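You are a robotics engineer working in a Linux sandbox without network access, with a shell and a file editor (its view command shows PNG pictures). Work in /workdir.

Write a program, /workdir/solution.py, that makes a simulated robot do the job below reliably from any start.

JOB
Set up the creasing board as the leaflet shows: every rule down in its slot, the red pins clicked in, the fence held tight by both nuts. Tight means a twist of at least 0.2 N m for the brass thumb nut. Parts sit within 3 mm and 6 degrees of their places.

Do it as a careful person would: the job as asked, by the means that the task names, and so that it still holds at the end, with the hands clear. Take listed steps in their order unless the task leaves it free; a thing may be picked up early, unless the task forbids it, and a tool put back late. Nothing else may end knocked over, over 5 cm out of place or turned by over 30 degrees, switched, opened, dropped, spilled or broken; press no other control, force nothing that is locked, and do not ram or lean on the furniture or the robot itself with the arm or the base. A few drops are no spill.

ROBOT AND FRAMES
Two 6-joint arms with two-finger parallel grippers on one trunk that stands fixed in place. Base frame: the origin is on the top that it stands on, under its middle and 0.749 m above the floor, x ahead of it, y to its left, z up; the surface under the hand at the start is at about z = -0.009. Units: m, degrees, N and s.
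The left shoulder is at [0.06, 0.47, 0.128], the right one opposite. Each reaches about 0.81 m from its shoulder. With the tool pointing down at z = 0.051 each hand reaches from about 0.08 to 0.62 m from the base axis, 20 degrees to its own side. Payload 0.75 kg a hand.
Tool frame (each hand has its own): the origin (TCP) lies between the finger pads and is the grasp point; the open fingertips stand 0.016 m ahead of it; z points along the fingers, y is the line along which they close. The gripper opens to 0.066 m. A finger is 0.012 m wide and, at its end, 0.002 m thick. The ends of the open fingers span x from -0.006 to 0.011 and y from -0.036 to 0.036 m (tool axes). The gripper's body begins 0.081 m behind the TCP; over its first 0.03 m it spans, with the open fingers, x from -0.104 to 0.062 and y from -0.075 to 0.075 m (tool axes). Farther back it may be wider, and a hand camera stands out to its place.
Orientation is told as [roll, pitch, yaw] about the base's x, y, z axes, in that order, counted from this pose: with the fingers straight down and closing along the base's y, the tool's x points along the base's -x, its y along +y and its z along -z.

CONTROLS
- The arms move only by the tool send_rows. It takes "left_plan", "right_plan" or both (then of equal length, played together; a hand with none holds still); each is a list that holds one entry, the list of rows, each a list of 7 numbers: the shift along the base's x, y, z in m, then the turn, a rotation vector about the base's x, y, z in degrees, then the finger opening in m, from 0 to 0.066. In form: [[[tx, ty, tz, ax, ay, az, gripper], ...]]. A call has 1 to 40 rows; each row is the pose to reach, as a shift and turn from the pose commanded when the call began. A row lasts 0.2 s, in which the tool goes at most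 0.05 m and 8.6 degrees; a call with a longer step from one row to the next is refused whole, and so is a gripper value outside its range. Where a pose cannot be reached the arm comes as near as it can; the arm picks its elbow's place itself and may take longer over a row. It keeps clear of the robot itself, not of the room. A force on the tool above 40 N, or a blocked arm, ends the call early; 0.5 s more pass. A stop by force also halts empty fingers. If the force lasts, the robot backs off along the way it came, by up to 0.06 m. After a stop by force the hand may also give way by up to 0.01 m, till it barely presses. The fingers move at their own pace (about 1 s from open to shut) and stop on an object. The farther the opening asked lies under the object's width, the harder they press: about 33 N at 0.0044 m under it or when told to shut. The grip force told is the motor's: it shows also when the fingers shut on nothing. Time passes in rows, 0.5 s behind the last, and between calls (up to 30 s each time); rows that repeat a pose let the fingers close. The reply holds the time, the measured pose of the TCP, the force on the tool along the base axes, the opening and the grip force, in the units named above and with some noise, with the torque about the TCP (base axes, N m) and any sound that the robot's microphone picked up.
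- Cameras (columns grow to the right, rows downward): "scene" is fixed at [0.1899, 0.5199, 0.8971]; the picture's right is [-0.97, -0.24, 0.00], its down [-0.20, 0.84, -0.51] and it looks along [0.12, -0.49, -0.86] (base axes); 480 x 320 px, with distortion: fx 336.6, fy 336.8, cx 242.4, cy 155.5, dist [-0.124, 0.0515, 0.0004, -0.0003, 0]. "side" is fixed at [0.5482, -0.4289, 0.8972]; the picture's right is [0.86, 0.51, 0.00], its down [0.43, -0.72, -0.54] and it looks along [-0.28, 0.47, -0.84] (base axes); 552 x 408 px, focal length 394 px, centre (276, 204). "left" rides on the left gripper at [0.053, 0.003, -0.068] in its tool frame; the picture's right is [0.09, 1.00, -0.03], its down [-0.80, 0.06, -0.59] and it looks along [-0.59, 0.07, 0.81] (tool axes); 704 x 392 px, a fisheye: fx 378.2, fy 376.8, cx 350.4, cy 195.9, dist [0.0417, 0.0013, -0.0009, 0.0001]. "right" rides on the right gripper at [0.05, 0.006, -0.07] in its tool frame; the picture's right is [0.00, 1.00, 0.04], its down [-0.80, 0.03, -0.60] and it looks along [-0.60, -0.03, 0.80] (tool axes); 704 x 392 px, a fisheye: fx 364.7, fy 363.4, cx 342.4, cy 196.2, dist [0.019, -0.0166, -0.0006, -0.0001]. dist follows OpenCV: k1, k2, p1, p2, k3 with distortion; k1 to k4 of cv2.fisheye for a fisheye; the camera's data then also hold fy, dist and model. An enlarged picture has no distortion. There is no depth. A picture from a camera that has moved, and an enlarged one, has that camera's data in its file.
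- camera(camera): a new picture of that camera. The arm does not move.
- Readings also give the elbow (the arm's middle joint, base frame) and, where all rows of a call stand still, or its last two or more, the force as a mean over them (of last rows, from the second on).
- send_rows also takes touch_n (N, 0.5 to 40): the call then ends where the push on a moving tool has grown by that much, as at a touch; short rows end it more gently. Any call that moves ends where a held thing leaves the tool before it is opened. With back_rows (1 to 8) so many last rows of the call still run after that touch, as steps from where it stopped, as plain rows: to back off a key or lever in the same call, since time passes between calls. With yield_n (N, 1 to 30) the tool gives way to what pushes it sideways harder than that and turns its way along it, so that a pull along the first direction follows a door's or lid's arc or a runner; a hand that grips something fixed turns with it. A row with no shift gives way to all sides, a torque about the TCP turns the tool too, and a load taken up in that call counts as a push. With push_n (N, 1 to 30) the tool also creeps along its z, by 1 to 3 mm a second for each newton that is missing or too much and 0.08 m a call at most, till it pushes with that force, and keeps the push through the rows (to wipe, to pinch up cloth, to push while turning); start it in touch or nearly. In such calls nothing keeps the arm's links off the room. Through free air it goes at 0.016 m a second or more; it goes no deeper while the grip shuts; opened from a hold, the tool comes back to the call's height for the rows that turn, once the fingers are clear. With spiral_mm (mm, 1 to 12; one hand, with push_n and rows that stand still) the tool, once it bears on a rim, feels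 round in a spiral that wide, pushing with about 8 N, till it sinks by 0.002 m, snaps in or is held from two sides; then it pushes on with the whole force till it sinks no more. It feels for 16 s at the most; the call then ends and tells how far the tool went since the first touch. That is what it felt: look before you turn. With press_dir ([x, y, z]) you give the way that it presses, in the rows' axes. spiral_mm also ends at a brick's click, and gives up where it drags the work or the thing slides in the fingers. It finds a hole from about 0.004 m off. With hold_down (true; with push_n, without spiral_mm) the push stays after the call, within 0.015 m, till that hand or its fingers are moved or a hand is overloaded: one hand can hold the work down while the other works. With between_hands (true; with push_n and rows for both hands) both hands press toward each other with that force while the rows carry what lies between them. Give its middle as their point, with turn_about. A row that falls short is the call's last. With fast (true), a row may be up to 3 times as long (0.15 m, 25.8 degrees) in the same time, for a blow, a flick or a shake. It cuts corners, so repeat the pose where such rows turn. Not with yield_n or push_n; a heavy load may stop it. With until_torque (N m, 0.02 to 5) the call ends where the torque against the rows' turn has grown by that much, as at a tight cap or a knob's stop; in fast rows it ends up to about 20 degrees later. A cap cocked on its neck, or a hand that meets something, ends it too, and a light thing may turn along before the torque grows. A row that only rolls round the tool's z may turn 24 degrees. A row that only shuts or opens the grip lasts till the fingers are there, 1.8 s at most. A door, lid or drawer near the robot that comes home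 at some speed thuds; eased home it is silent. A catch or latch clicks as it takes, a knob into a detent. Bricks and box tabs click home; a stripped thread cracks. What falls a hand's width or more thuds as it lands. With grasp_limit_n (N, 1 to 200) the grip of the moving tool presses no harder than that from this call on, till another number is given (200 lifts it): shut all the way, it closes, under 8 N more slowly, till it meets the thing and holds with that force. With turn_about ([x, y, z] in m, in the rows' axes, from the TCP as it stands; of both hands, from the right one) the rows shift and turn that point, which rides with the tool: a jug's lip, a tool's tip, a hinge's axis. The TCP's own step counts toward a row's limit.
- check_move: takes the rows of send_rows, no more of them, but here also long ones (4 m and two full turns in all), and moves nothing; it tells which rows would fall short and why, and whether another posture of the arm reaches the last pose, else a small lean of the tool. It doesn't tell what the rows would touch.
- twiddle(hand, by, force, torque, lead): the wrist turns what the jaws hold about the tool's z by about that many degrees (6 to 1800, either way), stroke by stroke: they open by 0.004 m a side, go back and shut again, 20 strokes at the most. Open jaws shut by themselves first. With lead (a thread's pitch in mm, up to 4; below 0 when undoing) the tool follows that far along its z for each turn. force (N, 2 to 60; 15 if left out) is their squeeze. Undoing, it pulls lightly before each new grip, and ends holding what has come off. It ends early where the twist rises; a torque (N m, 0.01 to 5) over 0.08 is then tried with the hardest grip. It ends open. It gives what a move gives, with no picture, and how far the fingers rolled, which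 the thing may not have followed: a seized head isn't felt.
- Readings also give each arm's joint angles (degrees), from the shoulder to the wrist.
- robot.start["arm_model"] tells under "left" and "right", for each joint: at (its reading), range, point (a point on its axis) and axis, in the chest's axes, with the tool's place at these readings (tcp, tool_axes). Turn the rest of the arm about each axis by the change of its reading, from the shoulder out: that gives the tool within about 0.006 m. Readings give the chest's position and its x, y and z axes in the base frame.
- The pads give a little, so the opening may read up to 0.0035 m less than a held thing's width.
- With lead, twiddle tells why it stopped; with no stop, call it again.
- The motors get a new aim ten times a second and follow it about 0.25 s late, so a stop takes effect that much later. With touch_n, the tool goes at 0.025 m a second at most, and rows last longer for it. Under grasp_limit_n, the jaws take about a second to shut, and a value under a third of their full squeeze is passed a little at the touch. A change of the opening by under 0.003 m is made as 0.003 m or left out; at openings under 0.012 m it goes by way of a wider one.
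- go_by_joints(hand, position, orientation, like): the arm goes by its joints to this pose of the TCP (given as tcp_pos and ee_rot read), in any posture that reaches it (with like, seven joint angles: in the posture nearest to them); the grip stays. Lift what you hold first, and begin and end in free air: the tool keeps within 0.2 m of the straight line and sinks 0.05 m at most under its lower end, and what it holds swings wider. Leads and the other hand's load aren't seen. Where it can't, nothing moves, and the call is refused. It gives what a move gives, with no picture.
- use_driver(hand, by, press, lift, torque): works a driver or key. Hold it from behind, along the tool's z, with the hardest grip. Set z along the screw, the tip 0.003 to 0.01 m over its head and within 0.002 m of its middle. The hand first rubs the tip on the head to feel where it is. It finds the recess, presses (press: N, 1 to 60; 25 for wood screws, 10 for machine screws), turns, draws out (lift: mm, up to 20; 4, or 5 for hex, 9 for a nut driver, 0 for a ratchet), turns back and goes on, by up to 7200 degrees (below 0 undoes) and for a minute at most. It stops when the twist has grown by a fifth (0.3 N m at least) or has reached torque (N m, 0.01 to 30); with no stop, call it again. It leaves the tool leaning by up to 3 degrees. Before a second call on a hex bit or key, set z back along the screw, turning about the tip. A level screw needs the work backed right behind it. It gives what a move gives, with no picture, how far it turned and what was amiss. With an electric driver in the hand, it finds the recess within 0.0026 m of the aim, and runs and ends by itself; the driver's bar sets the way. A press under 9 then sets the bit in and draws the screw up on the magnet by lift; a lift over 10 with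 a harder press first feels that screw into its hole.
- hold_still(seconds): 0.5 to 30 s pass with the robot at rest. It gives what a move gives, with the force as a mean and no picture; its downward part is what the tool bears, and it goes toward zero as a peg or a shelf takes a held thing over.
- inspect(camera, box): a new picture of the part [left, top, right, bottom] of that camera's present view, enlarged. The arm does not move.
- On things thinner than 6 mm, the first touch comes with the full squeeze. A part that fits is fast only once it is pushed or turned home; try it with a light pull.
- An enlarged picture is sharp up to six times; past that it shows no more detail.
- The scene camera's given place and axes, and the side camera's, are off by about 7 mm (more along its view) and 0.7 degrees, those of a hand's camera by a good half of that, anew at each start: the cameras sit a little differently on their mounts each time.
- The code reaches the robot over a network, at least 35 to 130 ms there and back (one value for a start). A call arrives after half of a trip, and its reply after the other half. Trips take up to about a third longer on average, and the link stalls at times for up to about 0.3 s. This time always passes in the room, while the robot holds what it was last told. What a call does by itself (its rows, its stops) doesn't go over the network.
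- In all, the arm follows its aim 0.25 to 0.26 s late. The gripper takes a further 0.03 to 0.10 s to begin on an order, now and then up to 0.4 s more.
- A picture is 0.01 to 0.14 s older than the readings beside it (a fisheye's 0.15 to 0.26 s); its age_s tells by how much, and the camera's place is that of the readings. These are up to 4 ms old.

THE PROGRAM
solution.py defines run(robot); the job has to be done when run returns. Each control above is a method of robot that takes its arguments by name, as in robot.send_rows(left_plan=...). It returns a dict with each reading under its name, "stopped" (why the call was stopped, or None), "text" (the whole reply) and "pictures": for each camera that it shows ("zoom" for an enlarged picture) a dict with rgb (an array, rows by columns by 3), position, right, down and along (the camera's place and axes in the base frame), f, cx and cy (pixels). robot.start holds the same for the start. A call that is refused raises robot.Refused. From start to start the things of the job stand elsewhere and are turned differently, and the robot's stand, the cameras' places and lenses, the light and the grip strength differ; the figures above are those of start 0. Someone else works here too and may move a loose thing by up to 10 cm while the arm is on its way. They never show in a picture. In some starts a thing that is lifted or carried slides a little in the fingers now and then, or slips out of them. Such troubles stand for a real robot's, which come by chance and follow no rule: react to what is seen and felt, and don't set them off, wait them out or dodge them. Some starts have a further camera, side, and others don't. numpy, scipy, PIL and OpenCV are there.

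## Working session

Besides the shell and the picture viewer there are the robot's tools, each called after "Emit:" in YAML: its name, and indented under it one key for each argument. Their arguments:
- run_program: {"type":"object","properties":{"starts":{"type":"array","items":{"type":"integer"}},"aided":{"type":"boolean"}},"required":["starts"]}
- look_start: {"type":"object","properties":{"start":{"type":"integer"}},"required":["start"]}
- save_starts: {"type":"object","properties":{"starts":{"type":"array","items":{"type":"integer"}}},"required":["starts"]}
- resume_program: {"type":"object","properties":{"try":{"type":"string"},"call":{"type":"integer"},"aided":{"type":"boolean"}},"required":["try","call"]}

Start 0 reads:
clock: 0.0
left_tcp_pos: [0.3502, 0.2268, 0.2474]
left_ee_rot: [0.5, 0.7, -0.2]
left_ft_force: [0.0, -0.7, -0.1]
left_ft_torque: [-0.03, -0.02, 0.01]
left_grip_width: 0.0659
left_gripper_force: 0.0
left_joint angles: [39.9, 4.5, 0.0, 80.8, 0.1, 95.6, 39.7]
left_elbow: [0.124, 0.417, 0.4219]
right_tcp_pos: [0.3411, -0.0872, 0.2035]
right_ee_rot: [-0.9, 0.6, 0.3]
right_ft_force: [0.0, 1.3, 0.7]
right_ft_torque: [-0.01, 0.03, -0.02]
right_grip_width: 0.0659
right_gripper_force: 0.1
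right_joint angles: [53.7, 24.8, 0.0, 59.9, 0.0, 96.4, 53.4]
right_elbow: [0.166, -0.3249, 0.375]
chest position: [0.0001, -0.0, 0.1279]
chest axes: [[1.0, 0.0, 0.0], [0.0, 1.0, 0.0], [0.0, 0.0, 1.0]]
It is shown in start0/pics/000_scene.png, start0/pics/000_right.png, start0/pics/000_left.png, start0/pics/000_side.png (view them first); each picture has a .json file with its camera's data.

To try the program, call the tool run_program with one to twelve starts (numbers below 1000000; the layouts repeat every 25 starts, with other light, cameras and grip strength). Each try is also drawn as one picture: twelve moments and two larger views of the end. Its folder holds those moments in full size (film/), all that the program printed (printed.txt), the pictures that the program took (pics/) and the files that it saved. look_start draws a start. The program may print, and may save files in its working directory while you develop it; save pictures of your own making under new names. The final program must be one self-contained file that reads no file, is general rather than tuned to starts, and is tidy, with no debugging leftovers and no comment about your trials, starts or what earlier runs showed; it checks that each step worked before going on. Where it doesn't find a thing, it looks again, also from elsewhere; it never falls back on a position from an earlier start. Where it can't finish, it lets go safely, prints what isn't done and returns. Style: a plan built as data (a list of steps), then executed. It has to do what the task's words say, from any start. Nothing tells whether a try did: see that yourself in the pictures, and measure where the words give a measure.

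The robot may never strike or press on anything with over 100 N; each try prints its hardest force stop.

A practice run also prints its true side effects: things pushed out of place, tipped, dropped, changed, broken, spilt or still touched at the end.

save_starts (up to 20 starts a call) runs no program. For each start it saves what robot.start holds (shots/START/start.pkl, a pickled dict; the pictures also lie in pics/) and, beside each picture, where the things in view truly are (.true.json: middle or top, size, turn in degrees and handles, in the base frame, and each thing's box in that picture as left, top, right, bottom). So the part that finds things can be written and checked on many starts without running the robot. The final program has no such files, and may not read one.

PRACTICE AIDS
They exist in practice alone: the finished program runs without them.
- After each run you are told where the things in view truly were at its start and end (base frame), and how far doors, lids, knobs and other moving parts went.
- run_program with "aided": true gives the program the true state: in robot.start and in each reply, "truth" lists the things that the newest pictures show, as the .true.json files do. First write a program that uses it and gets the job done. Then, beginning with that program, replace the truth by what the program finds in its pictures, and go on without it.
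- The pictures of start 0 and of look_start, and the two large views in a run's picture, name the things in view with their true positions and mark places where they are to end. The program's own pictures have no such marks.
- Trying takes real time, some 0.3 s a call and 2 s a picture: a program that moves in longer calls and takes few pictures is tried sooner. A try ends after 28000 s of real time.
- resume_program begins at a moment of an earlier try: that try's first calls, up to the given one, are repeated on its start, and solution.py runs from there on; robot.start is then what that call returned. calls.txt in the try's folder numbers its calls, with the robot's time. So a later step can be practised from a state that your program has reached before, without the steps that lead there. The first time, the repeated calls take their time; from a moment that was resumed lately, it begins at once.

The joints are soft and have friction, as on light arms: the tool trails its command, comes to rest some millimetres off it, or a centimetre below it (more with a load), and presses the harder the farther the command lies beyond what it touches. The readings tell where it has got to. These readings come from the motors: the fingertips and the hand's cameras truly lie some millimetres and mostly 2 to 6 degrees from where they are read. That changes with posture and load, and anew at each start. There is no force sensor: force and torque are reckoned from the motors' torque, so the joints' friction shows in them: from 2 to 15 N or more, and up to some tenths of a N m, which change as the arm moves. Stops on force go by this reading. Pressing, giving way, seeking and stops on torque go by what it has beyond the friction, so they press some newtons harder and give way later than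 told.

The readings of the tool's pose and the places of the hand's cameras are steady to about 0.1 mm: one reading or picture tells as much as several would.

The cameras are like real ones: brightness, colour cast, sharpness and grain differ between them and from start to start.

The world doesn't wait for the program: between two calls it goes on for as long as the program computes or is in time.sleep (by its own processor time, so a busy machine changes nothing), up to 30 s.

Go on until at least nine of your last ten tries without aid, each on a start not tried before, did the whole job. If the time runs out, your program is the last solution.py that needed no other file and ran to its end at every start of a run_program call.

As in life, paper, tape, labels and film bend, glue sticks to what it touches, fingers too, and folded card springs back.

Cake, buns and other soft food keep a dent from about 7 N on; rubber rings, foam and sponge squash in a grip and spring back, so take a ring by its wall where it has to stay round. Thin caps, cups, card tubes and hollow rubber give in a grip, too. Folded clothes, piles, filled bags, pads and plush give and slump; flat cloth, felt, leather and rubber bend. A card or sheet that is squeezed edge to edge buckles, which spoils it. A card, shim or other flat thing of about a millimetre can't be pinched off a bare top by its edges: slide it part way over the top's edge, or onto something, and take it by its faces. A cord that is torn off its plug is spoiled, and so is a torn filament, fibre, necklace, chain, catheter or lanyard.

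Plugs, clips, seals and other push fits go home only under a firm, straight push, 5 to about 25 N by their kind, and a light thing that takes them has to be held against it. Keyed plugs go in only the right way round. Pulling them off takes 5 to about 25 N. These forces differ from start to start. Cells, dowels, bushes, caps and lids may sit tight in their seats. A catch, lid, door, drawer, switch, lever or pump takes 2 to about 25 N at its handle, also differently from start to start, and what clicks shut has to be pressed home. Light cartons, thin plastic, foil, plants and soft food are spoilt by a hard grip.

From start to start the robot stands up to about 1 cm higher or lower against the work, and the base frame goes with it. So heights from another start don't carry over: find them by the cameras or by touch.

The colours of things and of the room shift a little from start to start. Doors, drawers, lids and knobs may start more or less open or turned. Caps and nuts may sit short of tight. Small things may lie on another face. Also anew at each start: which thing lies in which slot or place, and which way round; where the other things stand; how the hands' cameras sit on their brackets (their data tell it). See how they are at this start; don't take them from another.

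```bash
cd /workdir; ls -laR . | head -100; cat start0/pics/*.json; nproc; python3 -V
```

```text
.:
total 16
drwxr-xr-x  4 agent agent 4096 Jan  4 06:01 .
drwxr-xr-x 22 root  root  4096 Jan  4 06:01 ..
drwxr-xr-x  2 agent agent 4096 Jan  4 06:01 pics
drwxr-xr-x  3 agent agent 4096 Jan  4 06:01 start0

./pics:
total 8
drwxr-xr-x 2 agent agent 4096 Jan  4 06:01 .
drwxr-xr-x 4 agent agent 4096 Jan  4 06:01 ..

./start0:
total 12
drwxr-xr-x 3 agent agent 4096 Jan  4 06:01 .
drwxr-xr-x 4 agent agent 4096 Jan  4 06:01 ..
drwxr-xr-x 2 agent agent 4096 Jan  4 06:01 pics

./start0/pics:
total 1396
drwxr-xr-x 2 agent agent   4096 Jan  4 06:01 .
drwxr-xr-x 3 agent agent   4096 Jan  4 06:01 ..
-rw-r--r-- 1 agent agent    274 Jan  1  1970 000_left.json
-rw-r--r-- 1 agent agent 365543 Jan  1  1970 000_left.png
-rw-r--r-- 1 agent agent    276 Jan  1  1970 000_right.json
-rw-r--r-- 1 agent agent 420944 Jan  1  1970 000_right.png
-rw-r--r-- 1 agent agent    277 Jan  1  1970 000_scene.json
-rw-r--r-- 1 agent agent 243244 Jan  1  1970 000_scene.png
-rw-r--r-- 1 agent agent    198 Jan  1  1970 000_side.json
-rw-r--r-- 1 agent agent 367228 Jan  1  1970 000_side.png
{"position": [0.2977, 0.2297, 0.3153], "right": [-0.0848, 0.9958, 0.0361], "down": [0.8121, 0.0481, 0.5815], "along": [0.5773, 0.0786, -0.8128], "f": 378.2, "cx": 350.4, "cy": 195.9, "fy": 376.8, "dist": [0.0417, 0.0013, -0.0009, 0.0001], "model": "fisheye", "age_s": 0.209}{"position": [0.2923, -0.0809, 0.274], "right": [-0.0059, 0.9983, -0.058], "down": [0.8044, 0.0391, 0.5928], "along": [0.5941, -0.0432, -0.8032], "f": 364.7, "cx": 342.4, "cy": 196.2, "fy": 363.4, "dist": [0.019, -0.0166, -0.0006, -0.0001], "model": "fisheye", "age_s": 0.251}{"position": [0.1899, 0.5199, 0.8971], "right": [-0.9719, -0.2356, 0.0], "down": [-0.2031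, 0.8379, -0.5066], "along": [0.1193, -0.4923, -0.8622], "f": 336.6, "cx": 242.4, "cy": 155.5, "fy": 336.8, "dist": [-0.124, 0.0515, 0.0004, -0.0003, 0], "model": "radial", "age_s": 0.023}{"position": [0.5482, -0.4289, 0.8972], "right": [0.8612, 0.5082, 0.0], "down": [0.4266, -0.7229, -0.5435], "along": [-0.2762, 0.4681, -0.8394], "f": 393.7, "cx": 276.0, "cy": 204.0, "age_s": 0.022}2
Python 3.13.15
```

View /workdir/start0/pics/000_scene.png

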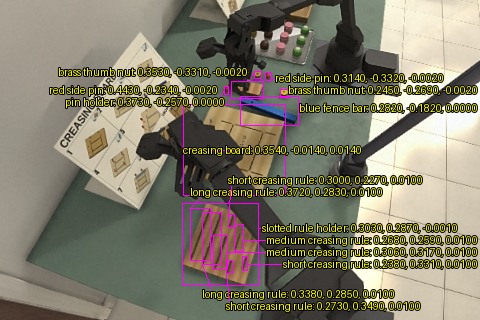

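View /workdir/start0/pics/000_right.png

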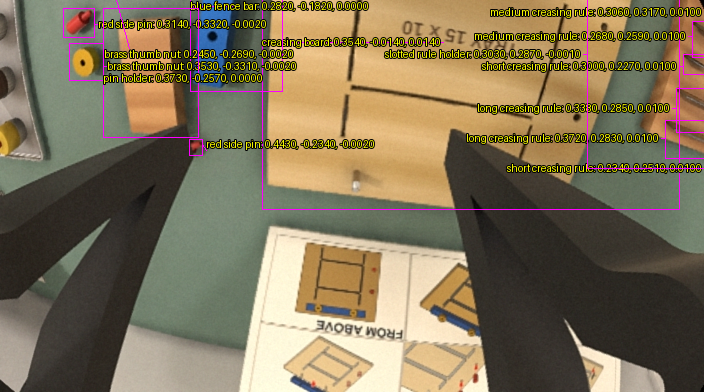

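View /workdir/start0/pics/000_left.png

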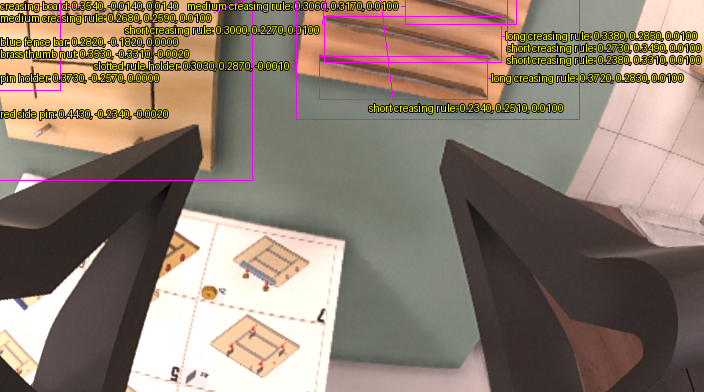

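View /workdir/start0/pics/000_side.png

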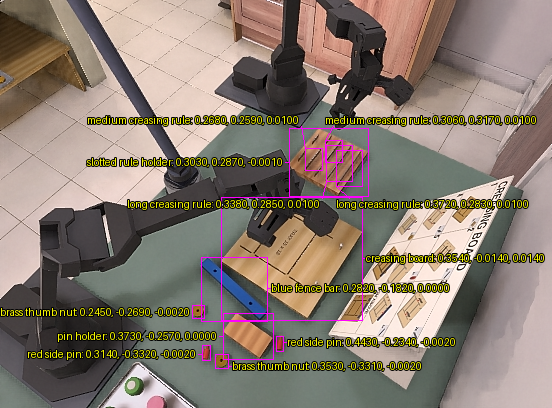

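Emit:
save_starts:
  starts: [0,1,2,3,4,5,6,7,8,9,10,11]

```text
shots/0: start.pkl, pics/000_scene.true.json, pics/000_right.true.json, pics/000_left.true.json, pics/000_side.true.json
shots/1: start.pkl, pics/000_scene.true.json, pics/000_right.true.json, pics/000_left.true.json, pics/000_side.true.json
shots/2: start.pkl, 
shots/3: start.pkl, pics/000_scene.true.json, pics/000_right.true.json, pics/000_left.true.json, pics/000_side.true.json
shots/4: start.pkl, pics/000_scene.true.json, pics/000_right.true.json, pics/000_left.true.json, pics/000_side.true.json
shots/5: start.pkl, pics/000_scene.true.json, pics/000_right.true.json, pics/000_left.true.json, pics/000_side.true.json
shots/6: start.pkl, pics/000_scene.true.json, pics/000_right.true.json, pics/000_left.true.json, pics/000_side.true.json
shots/7: start.pkl, pics/000_scene.true.json, pics/000_right.true.json, pics/000_left.true.json, pics/000_side.true.json
shots/8: start.pkl, pics/000_scene.true.json, pics/000_right.true.json, pics/000_left.true.json, pics/000_side.true.json
shots/9: start.pkl, pics/000_scene.true.json, pics/000_right.true.json, pics/000_left.true.json, pics/000_side.true.json
shots/10: start.pkl, pics/000_scene.true.json, pics/000_right.true.json, pics/000_left.true.json, pics/000_side.true.json
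shots/11: start.pkl, pics/000_scene.true.json, pics/000_right.true.json, pics/000_left.true.json, pics/000_side.true.json
```

```bash
cd /workdir; ls -R shots | head -60; ls shots/2 shots/2/*; cat shots/0/pics/000_scene.true.json; python3 -c "
import pickle
s=pickle.load(open('shots/0/start.pkl','rb'))
for k,v in s.items():
    if k=='pictures':
        for c,p in v.items(): print(c,{a:(b if a!='rgb' else b.shape) for a,b in p.items()})
    else: print(k,repr(v))
"
```

```text
shots:
0
1
10
11
2
3
4
5
6
7
8
9

shots/0:
pics
start.pkl

shots/0/pics:
000_left.json
000_left.png
000_left.true.json
000_right.json
000_right.png
000_right.true.json
000_scene.json
000_scene.png
000_scene.true.json
000_side.json
000_side.png
000_side.true.json

shots/1:
pics
start.pkl

shots/1/pics:
000_left.json
000_left.png
000_left.true.json
000_right.json
000_right.png
000_right.true.json
000_scene.json
000_scene.png
000_scene.true.json
000_side.json
000_side.png
000_side.true.json

shots/10:
pics
start.pkl

shots/10/pics:
000_left.json
000_left.png
000_left.true.json
000_right.json
000_right.png
shots/2/start.pkl

shots/2:
pics
start.pkl

shots/2/pics:
000_left.json
000_left.png
000_right.json
000_right.png
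000_scene.json
000_scene.png
000_side.json
000_side.png
{"time_s": 0.0, "things": [{"name": "creasing board", "centre": [0.354, -0.014, 0.014], "size": [0.27, 0.25, 0.045], "yaw": -94.0, "tilt": 0, "foot_top_z": [-0.009, 0.036], "box": [183, 104, 285, 195]}, {"name": "long creasing rule", "centre": [0.372, 0.283, 0.01], "size": [0.144, 0.002, 0.024], "yaw": 87.0, "tilt": 4, "foot_top_z": [-0.002, 0.022], "box": [190, 208, 210, 260]}, {"name": "long creasing rule", "centre": [0.338, 0.285, 0.01], "size": [0.144, 0.002, 0.024], "yaw": 87.0, "tilt": 4, "foot_top_z": [-0.002, 0.022], "box": [202, 212, 221, 264]}, {"name": "medium creasing rule", "centre": [0.306, 0.317, 0.01], "size": [0.09, 0.002, 0.024], "yaw": 87.0, "tilt": 4, "foot_top_z": [-0.002, 0.022], "box": [213, 235, 227, 269]}, {"name": "medium creasing rule", "centre": [0.268, 0.259, 0.01], "size": [0.09, 0.002, 0.024], "yaw": 87.0, "tilt": 4, "foot_top_z": [-0.002, 0.022], "box": [234, 224, 243, 251]}, {"name": "short creasing rule", "centre": [0.3, 0.227, 0.01], "size": [0.034, 0.002, 0.024], "yaw": 87.0, "tilt": 4, "foot_top_z": [-0.002, 0.022], "box": [228, 214, 234, 227]}, {"name": "short creasing rule", "centre": [0.273, 0.349, 0.01], "size": [0.034, 0.002, 0.024], "yaw": 87.0, "tilt": 4, "foot_top_z": [-0.002, 0.022], "box": [226, 260, 232, 273]}, {"name": "short creasing rule", "centre": [0.238, 0.331, 0.01], "size": [0.034, 0.002, 0.024], "yaw": 87.0, "tilt": 4, "foot_top_z": [-0.002, 0.022], "box": [242, 256, 247, 270]}, {"name": "short creasing rule", "centre": [0.234, 0.251, 0.01], "size": [0.034, 0.002, 0.024], "yaw": 87.0, "tilt": 4, "foot_top_z": [-0.002, 0.022]}, {"name": "blue fence bar", "centre": [0.282, -0.182, 0.0], "size": [0.2, 0.024, 0.018], "yaw": -12.0, "tilt": 0, "foot_top_z": [-0.009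, 0.009], "box": [240, 96, 298, 125]}, {"name": "red side pin", "centre": [0.314, -0.332, -0.002], "size": [0.014, 0.014, 0.03], "yaw": 112.0, "tilt": 90, "foot_top_z": [-0.009, 0.005], "box": [265, 72, 271, 80]}, {"name": "brass thumb nut", "centre": [0.245, -0.269, -0.002], "size": [0.027, 0.027, 0.014], "yaw": 118.0, "tilt": 0, "foot_top_z": [-0.009, 0.005], "box": [280, 89, 288, 97]}, {"name": "red side pin", "centre": [0.443, -0.234, -0.002], "size": [0.014, 0.014, 0.03], "yaw": 112.0, "tilt": 90, "foot_top_z": [-0.009, 0.005], "box": [224, 86, 228, 94]}, {"name": "brass thumb nut", "centre": [0.353, -0.331, -0.002], "size": [0.027, 0.027, 0.014], "yaw": -168.0, "tilt": 0, "foot_top_z": [-0.009, 0.005], "box": [254, 71, 261, 78]}, {"name": "slotted rule holder", "centre": [0.303, 0.287, -0.001], "size": [0.18, 0.17, 0.016], "yaw": -93.0, "tilt": 0, "foot_top_z": [-0.009, 0.007], "box": [182, 203, 258, 285]}, {"name": "pin holder", "centre": [0.373, -0.257, 0.0], "size": [0.05, 0.1, 0.018], "yaw": -93.0, "tilt": 180, "foot_top_z": [-0.009, 0.009], "box": [231, 81, 263, 98]}]}stopped None
text 'clock: 0.0\nleft_tcp_pos: [0.3502, 0.2268, 0.2474]\nleft_ee_rot: [0.5, 0.7, -0.2]\nleft_ft_force: [0.0, -0.7, -0.1]\nleft_ft_torque: [-0.03, -0.02, 0.01]\nleft_grip_width: 0.0659\nleft_gripper_force: 0.0\nleft_joint angles: [39.9, 4.5, 0.0, 80.8, 0.1, 95.6, 39.7]\nleft_elbow: [0.124, 0.417, 0.4219]\nright_tcp_pos: [0.3411, -0.0872, 0.2035]\nright_ee_rot: [-0.9, 0.6, 0.3]\nright_ft_force: [0.0, 1.3, 0.7]\nright_ft_torque: [-0.01, 0.03, -0.02]\nright_grip_width: 0.0659\nright_gripper_force: 0.1\nright_joint angles: [53.7, 24.8, 0.0, 59.9, 0.0, 96.4, 53.4]\nright_elbow: [0.166, -0.3249, 0.375]\nchest position: [0.0001, -0.0, 0.1279]\nchest axes: [[1.0, 0.0, 0.0], [0.0, 1.0, 0.0],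 [0.0, 0.0, 1.0]]'
clock 0.0
left_tcp_pos [0.3502, 0.2268, 0.2474]
left_ee_rot [0.5, 0.7, -0.2]
left_ft_force [0.0, -0.7, -0.1]
left_ft_torque [-0.03, -0.02, 0.01]
left_grip_width 0.0659
left_gripper_force 0.0
left_joint angles [39.9, 4.5, 0.0, 80.8, 0.1, 95.6, 39.7]
left_elbow [0.124, 0.417, 0.4219]
right_tcp_pos [0.3411, -0.0872, 0.2035]
right_ee_rot [-0.9, 0.6, 0.3]
right_ft_force [0.0, 1.3, 0.7]
right_ft_torque [-0.01, 0.03, -0.02]
right_grip_width 0.0659
right_gripper_force 0.1
right_joint angles [53.7, 24.8, 0.0, 59.9, 0.0, 96.4, 53.4]
right_elbow [0.166, -0.3249, 0.375]
chest position [0.0001, -0.0, 0.1279]
chest axes [[1.0, 0.0, 0.0], [0.0, 1.0, 0.0], [0.0, 0.0, 1.0]]
scene {'position': array([0.1899, 0.5199, 0.8971]), 'right': array([-0.9719, -0.2356,  0.    ]), 'down': array([-0.2031,  0.8379, -0.5066]), 'along': array([ 0.1193, -0.4923, -0.8622]), 'f': 336.6, 'cx': 242.4, 'cy': 155.5, 'fy': 336.8, 'dist': array([-0.124 ,  0.0515,  0.0004, -0.0003,  0.    ]), 'model': 'radial', 'age_s': 0.023, 'rgb': (320, 480, 3)}
right {'position': array([ 0.2923, -0.0809,  0.274 ]), 'right': array([-0.0059,  0.9983, -0.058 ]), 'down': array([0.8044, 0.0391, 0.5928]), 'along': array([ 0.5941, -0.0432, -0.8032]), 'f': 364.7, 'cx': 342.4, 'cy': 196.2, 'fy': 363.4, 'dist': array([ 0.019 , -0.0166, -0.0006, -0.0001]), 'model': 'fisheye', 'age_s': 0.251, 'rgb': (392, 704, 3)}
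left {'position': array([0.2977, 0.2297, 0.3153]), 'right': array([-0.0848,  0.9958,  0.0361]), 'down': array([0.8121, 0.0481, 0.5815]), 'along': array([ 0.5773,  0.0786, -0.8128]), 'f': 378.2, 'cx': 350.4, 'cy': 195.9, 'fy': 376.8, 'dist': array([ 0.0417,  0.0013, -0.0009,  0.0001]), 'model': 'fisheye', 'age_s': 0.209, 'rgb': (392, 704, 3)}
side {'position': array([ 0.5482, -0.4289,  0.8972]), 'right': array([0.8612, 0.5082, 0.    ]), 'down': array([ 0.4266, -0.7229, -0.5435]), 'along': array([-0.2762,  0.4681, -0.8394]), 'f': 393.7, 'cx': 276.0, 'cy': 204.0, 'age_s': 0.022, 'rgb': (408, 552, 3)}
arm_model {'left': {'at': [39.92, 4.49, 0.0, 80.83, 0.09, 95.63, 39.69], 'range': [[-175.0, 175.0], [-104.0, 70.0], [0.0, 0.0], [2.0, 178.0], [-175.0, 175.0], [-105.0, 126.0], [-175.0, 175.0]], 'point': [[0.06, 0.47, -0.048], [0.06, 0.47, 0.0], [0.06, 0.47, 0.0], [0.1235, 0.4169, 0.2945], [0.2764, 0.2889, 0.3108], [0.3529, 0.225, 0.319], [0.3514, 0.226, 0.2142]], 'axis': [[0.0, 0.0, -1.0], [0.6417, 0.767, 0.0], [0.0, 0.0, 0.0], [0.6417, 0.767, 0.0], [-0.7644, 0.6395, -0.0817], [0.6418, 0.7669, -0.0016], [0.0138, -0.0094, 0.9999]], 'slides': [False, False, False, False, False, False, False], 'tcp': [0.3502, 0.2269, 0.1192], 'tool_axes': [[-0.9999, 0.0032, 0.013], [0.0033, 1.0, 0.0094], [-0.013, 0.0094, -0.9999]]}, 'right': {'at': [53.71, 24.77, 0.0, 59.95, 0.01, 96.36, 53.38], 'range': [[-175.0, 175.0], [-104.0, 70.0], [0.0, 0.0], [2.0, 178.0], [-175.0, 175.0], [-105.0, 126.0], [-175.0, 175.0]], 'point': [[0.06, -0.47, -0.048], [0.06, -0.47, 0.0], [0.06, -0.47, 0.0], [0.1664, -0.3251, 0.2475], [0.2843, -0.1646, 0.2659], [0.3432, -0.0843, 0.2751], [0.342, -0.0859, 0.1704]], 'axis': [[0.0, 0.0, 1.0], [-0.806, 0.5919, 0.0], [0.0, 0.0, 0.0], [-0.806, 0.5919, 0.0], [0.5894, 0.8026, 0.0921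], [-0.806, 0.5919, 0.0003], [-0.0113, -0.015, -0.9998]], 'slides': [False, False, False, False, False, False, False], 'tcp': [0.341, -0.0873, 0.0754], 'tool_axes': [[-0.9999, -0.0048, 0.0106], [-0.005, 0.9999, -0.0149], [-0.0105, -0.015, -0.9998]]}}
```

Emit:
save_starts:
  starts: [12,13,14,15,16,17,18,19,20,21,22,23,24]

```text
shots/12: start.pkl, pics/000_scene.true.json, pics/000_right.true.json, pics/000_left.true.json, pics/000_side.true.json
shots/13: start.pkl, pics/000_scene.true.json, pics/000_right.true.json, pics/000_left.true.json, pics/000_side.true.json
shots/14: start.pkl, 
shots/15: start.pkl, pics/000_scene.true.json, pics/000_right.true.json, pics/000_left.true.json, pics/000_side.true.json
shots/16: start.pkl, pics/000_scene.true.json, pics/000_right.true.json, pics/000_left.true.json, pics/000_side.true.json
shots/17: start.pkl, pics/000_scene.true.json, pics/000_right.true.json, pics/000_left.true.json, pics/000_side.true.json
shots/18: start.pkl, pics/000_scene.true.json, pics/000_right.true.json, pics/000_left.true.json, pics/000_side.true.json
shots/19: start.pkl, pics/000_scene.true.json, pics/000_right.true.json, pics/000_left.true.json, pics/000_side.true.json
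shots/20: start.pkl, pics/000_scene.true.json, pics/000_right.true.json, pics/000_left.true.json, pics/000_side.true.json
shots/21: start.pkl, pics/000_scene.true.json, pics/000_right.true.json, pics/000_left.true.json, pics/000_side.true.json
shots/22: start.pkl, pics/000_scene.true.json, pics/000_right.true.json, pics/000_left.true.json, pics/000_side.true.json
shots/23: start.pkl, pics/000_scene.true.json, pics/000_right.true.json, pics/000_left.true.json, pics/000_side.true.json
shots/24: start.pkl, pics/000_scene.true.json, pics/000_right.true.json, pics/000_left.true.json, pics/000_side.true.json
```

```bash
cd /workdir; mkdir -p tools v; cat > tools/m.py <<'E'
import pickle,sys,numpy as np,cv2
def mont(imgs,cols,fn,scale=1):
    h=max(i.shape[0] for i in imgs); w=max(i.shape[1] for i in imgs)
    rows=(len(imgs)+cols-1)//cols
    M=np.zeros((rows*h,cols*w,3),np.uint8)
    for k,i in enumerate(imgs):
        M[k//cols*h:k//cols*h+i.shape[0],k%cols*w:k%cols*w+i.shape[1]]=i
    if scale!=1: M=cv2.resize(M,None,fx=scale,fy=scale,interpolation=cv2.INTER_CUBIC if scale>1 else cv2.INTER_AREA)
    cv2.imwrite(fn,M[:,:,::-1])
E
python3 -c "
import sys; sys.path.insert(0,'tools')
from m import *
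S=[pickle.load(open(f'shots/{i}/start.pkl','rb')) for i in range(25)]
for i,s in enumerate(S):
    p=s['pictures']
    print(i,list(p),p['scene']['rgb'].shape,p['scene']['position'],p['scene']['along'],p['scene']['f'],p['left']['rgb'].shape,p['left']['f'],p['left'].get('model'),p['right']['f'],s['left_tcp_pos'],s['right_tcp_pos'])
mont([s['pictures']['scene']['rgb'] for s in S[:12]],4,'v/a.png')
mont([s['pictures']['scene']['rgb'] for s in S[12:]],4,'v/b.png')
"
```

```text
0 ['scene', 'right', 'left', 'side'] (320, 480, 3) [0.1899 0.5199 0.8971] [ 0.1193 -0.4923 -0.8622] 336.6 (392, 704, 3) 378.2 fisheye 364.7 [0.3502, 0.2268, 0.2474] [0.3411, -0.0872, 0.2035]
1 ['scene', 'right', 'left', 'side'] (320, 480, 3) [-0.2028 -0.8248  0.991 ] [ 0.3375  0.6462 -0.6845] 405.3 (392, 704, 3) 396.0 fisheye 374.4 [0.3855, 0.2858, 0.246] [0.3487, -0.0556, 0.2053]
2 ['scene', 'right', 'left', 'side'] (320, 480, 3) [ 0.0095 -0.8891  1.0207] [ 0.1685  0.7054 -0.6885] 409.3 (392, 704, 3) 354.6 fisheye 366.9 [0.3298, 0.256, 0.284] [0.3482, -0.0546, 0.2095]
3 ['scene', 'right', 'left', 'side'] (320, 480, 3) [-0.2923 -0.4345  0.5774] [ 0.545   0.5964 -0.5893] 318.4 (392, 704, 3) 370.3 fisheye 367.6 [0.3624, 0.2748, 0.214] [0.3502, -0.043, 0.2114]
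4 ['scene', 'right', 'left', 'side'] (320, 480, 3) [-0.1339 -0.7986  0.894 ] [ 0.3183  0.7184 -0.6186] 405.3 (392, 704, 3) 388.7 fisheye 368.2 [0.2969, 0.3711, 0.3233] [0.2882, -0.0178, 0.2065]
5 ['scene', 'right', 'left', 'side'] (320, 480, 3) [ 0.6103 -0.7066  0.7183] [-0.2703  0.678  -0.6836] 297.7 (392, 704, 3) 356.0 fisheye 393.6 [0.3019, 0.1844, 0.2962] [0.2806, -0.0633, 0.266]
6 ['scene', 'right', 'left', 'side'] (320, 480, 3) [-0.4166 -0.6166  1.4414] [ 0.4017  0.4297 -0.8087] 393.3 (392, 704, 3) 379.4 fisheye 391.1 [0.3088, 0.2827, 0.3207] [0.2885, -0.0096, 0.2124]
7 ['scene', 'right', 'left', 'side'] (320, 480, 3) [ 0.6958 -0.3967  0.8037] [-0.4108  0.5089 -0.7565] 305.0 (392, 704, 3) 383.5 fisheye 363.7 [0.3756, 0.4423, 0.2445] [0.2888, 0.0077, 0.205]
8 ['scene', 'right', 'left', 'side'] (320, 480, 3) [-0.3705  0.7823  0.927 ] [ 0.537  -0.5184 -0.6656] 397.3 (392, 704, 3) 335.0 fisheye 383.6 [0.353, 0.4653, 0.2864] [0.2885, 0.0074, 0.2055]
9 ['scene', 'right', 'left', 'side'] (320, 480, 3) [-0.37    0.8219  1.0313] [ 0.5071 -0.5215 -0.6862] 389.5 (392, 704, 3) 376.2 fisheye 386.5 [0.3821, 0.4571, 0.2343] [0.395, -0.4694, 0.2028]
10 ['scene', 'right', 'left', 'side'] (320, 480, 3) [-0.2939 -0.8232  1.4441] [ 0.3778  0.4999 -0.7794] 417.5 (392, 704, 3) 379.5 fisheye 371.6 [0.3087, 0.1713, 0.2434] [0.3497, -0.0477, 0.21]
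11 ['scene', 'right', 'left', 'side'] (320, 480, 3) [0.1643 0.6233 0.8665] [ 0.1424 -0.4988 -0.8549] 382.4 (392, 704, 3) 380.1 fisheye 404.5 [0.349, 0.3102, 0.2285] [0.2845, -0.0486, 0.2029]
12 ['scene', 'right', 'left', 'side'] (320, 480, 3) [0.1295 0.8228 0.6324] [ 0.1435 -0.7783 -0.6112] 373.9 (392, 704, 3) 379.7 fisheye 390.1 [0.2959, 0.2967, 0.3402] [0.395, -0.4693, 0.203]
13 ['scene', 'right', 'left', 'side'] (320, 480, 3) [-0.1494 -1.0111  1.2739] [ 0.2531  0.664  -0.7036] 389.5 (392, 704, 3) 379.4 fisheye 363.9 [0.2882, 0.3034, 0.3245] [0.289, 0.0054, 0.2043]
14 ['scene', 'right', 'left', 'side'] (320, 480, 3) [-0.0576 -0.6823  1.1732] [ 0.1933  0.5427 -0.8174] 389.5 (392, 704, 3) 391.2 fisheye 366.9 [0.4191, 0.2723, 0.2067] [0.3437, -0.0771, 0.2052]
15 ['scene', 'right', 'left', 'side'] (320, 480, 3) [-0.3314  1.0688  1.3176] [ 0.3851 -0.5822 -0.716 ] 401.3 (392, 704, 3) 360.7 fisheye 391.4 [0.4172, 0.3037, 0.2039] [0.3415, -0.0889, 0.2371]
16 ['scene', 'right', 'left', 'side'] (320, 480, 3) [-0.2091  0.9404  1.5443] [ 0.3129 -0.4808 -0.8191] 393.3 (392, 704, 3) 373.5 fisheye 364.7 [0.3831, 0.3183, 0.2136] [0.3508, -0.0366, 0.2114]
17 ['scene', 'right', 'left', 'side'] (320, 480, 3) [-0.2181 -0.9511  1.2338] [ 0.3024  0.641  -0.7054] 397.3 (392, 704, 3) 392.1 fisheye 372.1 [0.2963, 0.3809, 0.2485] [0.2888, 0.007, 0.2046]
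18 ['scene', 'right', 'left', 'side'] (320, 480, 3) [0.2799 0.8176 0.6528] [-0.0739 -0.7479 -0.6597] 349.9 (392, 704, 3) 379.3 fisheye 358.4 [0.3467, 0.3119, 0.2825] [0.3489, -0.0478, 0.2036]
19 ['scene', 'right', 'left', 'side'] (320, 480, 3) [-0.2995 -0.4267  0.6498] [ 0.5598  0.5835 -0.5883] 381.4 (392, 704, 3) 362.3 fisheye 356.5 [0.3123, 0.3681, 0.2505] [0.2891, -0.0035, 0.2091]
20 ['scene', 'right', 'left', 'side'] (320, 480, 3) [-0.0635 -0.809   0.9767] [ 0.2216  0.6851 -0.6939] 401.3 (392, 704, 3) 376.6 fisheye 389.5 [0.3533, 0.3715, 0.272] [0.2886, -0.0073, 0.2023]
21 ['scene', 'right', 'left', 'side'] (320, 480, 3) [-0.0996 -0.6496  0.6308] [ 0.3744  0.7124 -0.5936] 346.6 (392, 704, 3) 383.6 fisheye 395.7 [0.3203, 0.3181, 0.239] [0.2879, -0.0166, 0.2073]
22 ['scene', 'right', 'left', 'side'] (320, 480, 3) [ 0.5765 -0.3177  0.8536] [-0.3603  0.417  -0.8344] 288.4 (392, 704, 3) 381.7 fisheye 380.7 [0.3029, 0.289, 0.3212] [0.3497, -0.0491, 0.2023]
23 ['scene', 'right', 'left', 'side'] (320, 480, 3) [-0.0642 -0.493   0.9215] [ 0.3119  0.6173 -0.7222] 384.6 (392, 704, 3) 378.8 fisheye 367.1 [0.3152, 0.4346, 0.3222] [0.395, -0.4696, 0.203]
24 ['scene', 'right', 'left', 'side'] (320, 480, 3) [-0.0241  0.5371  0.858 ] [ 0.3947 -0.4556 -0.7979] 405.8 (392, 704, 3) 396.5 fisheye 365.8 [0.3236, 0.2648, 0.244] [0.288, -0.0137, 0.2116]
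```

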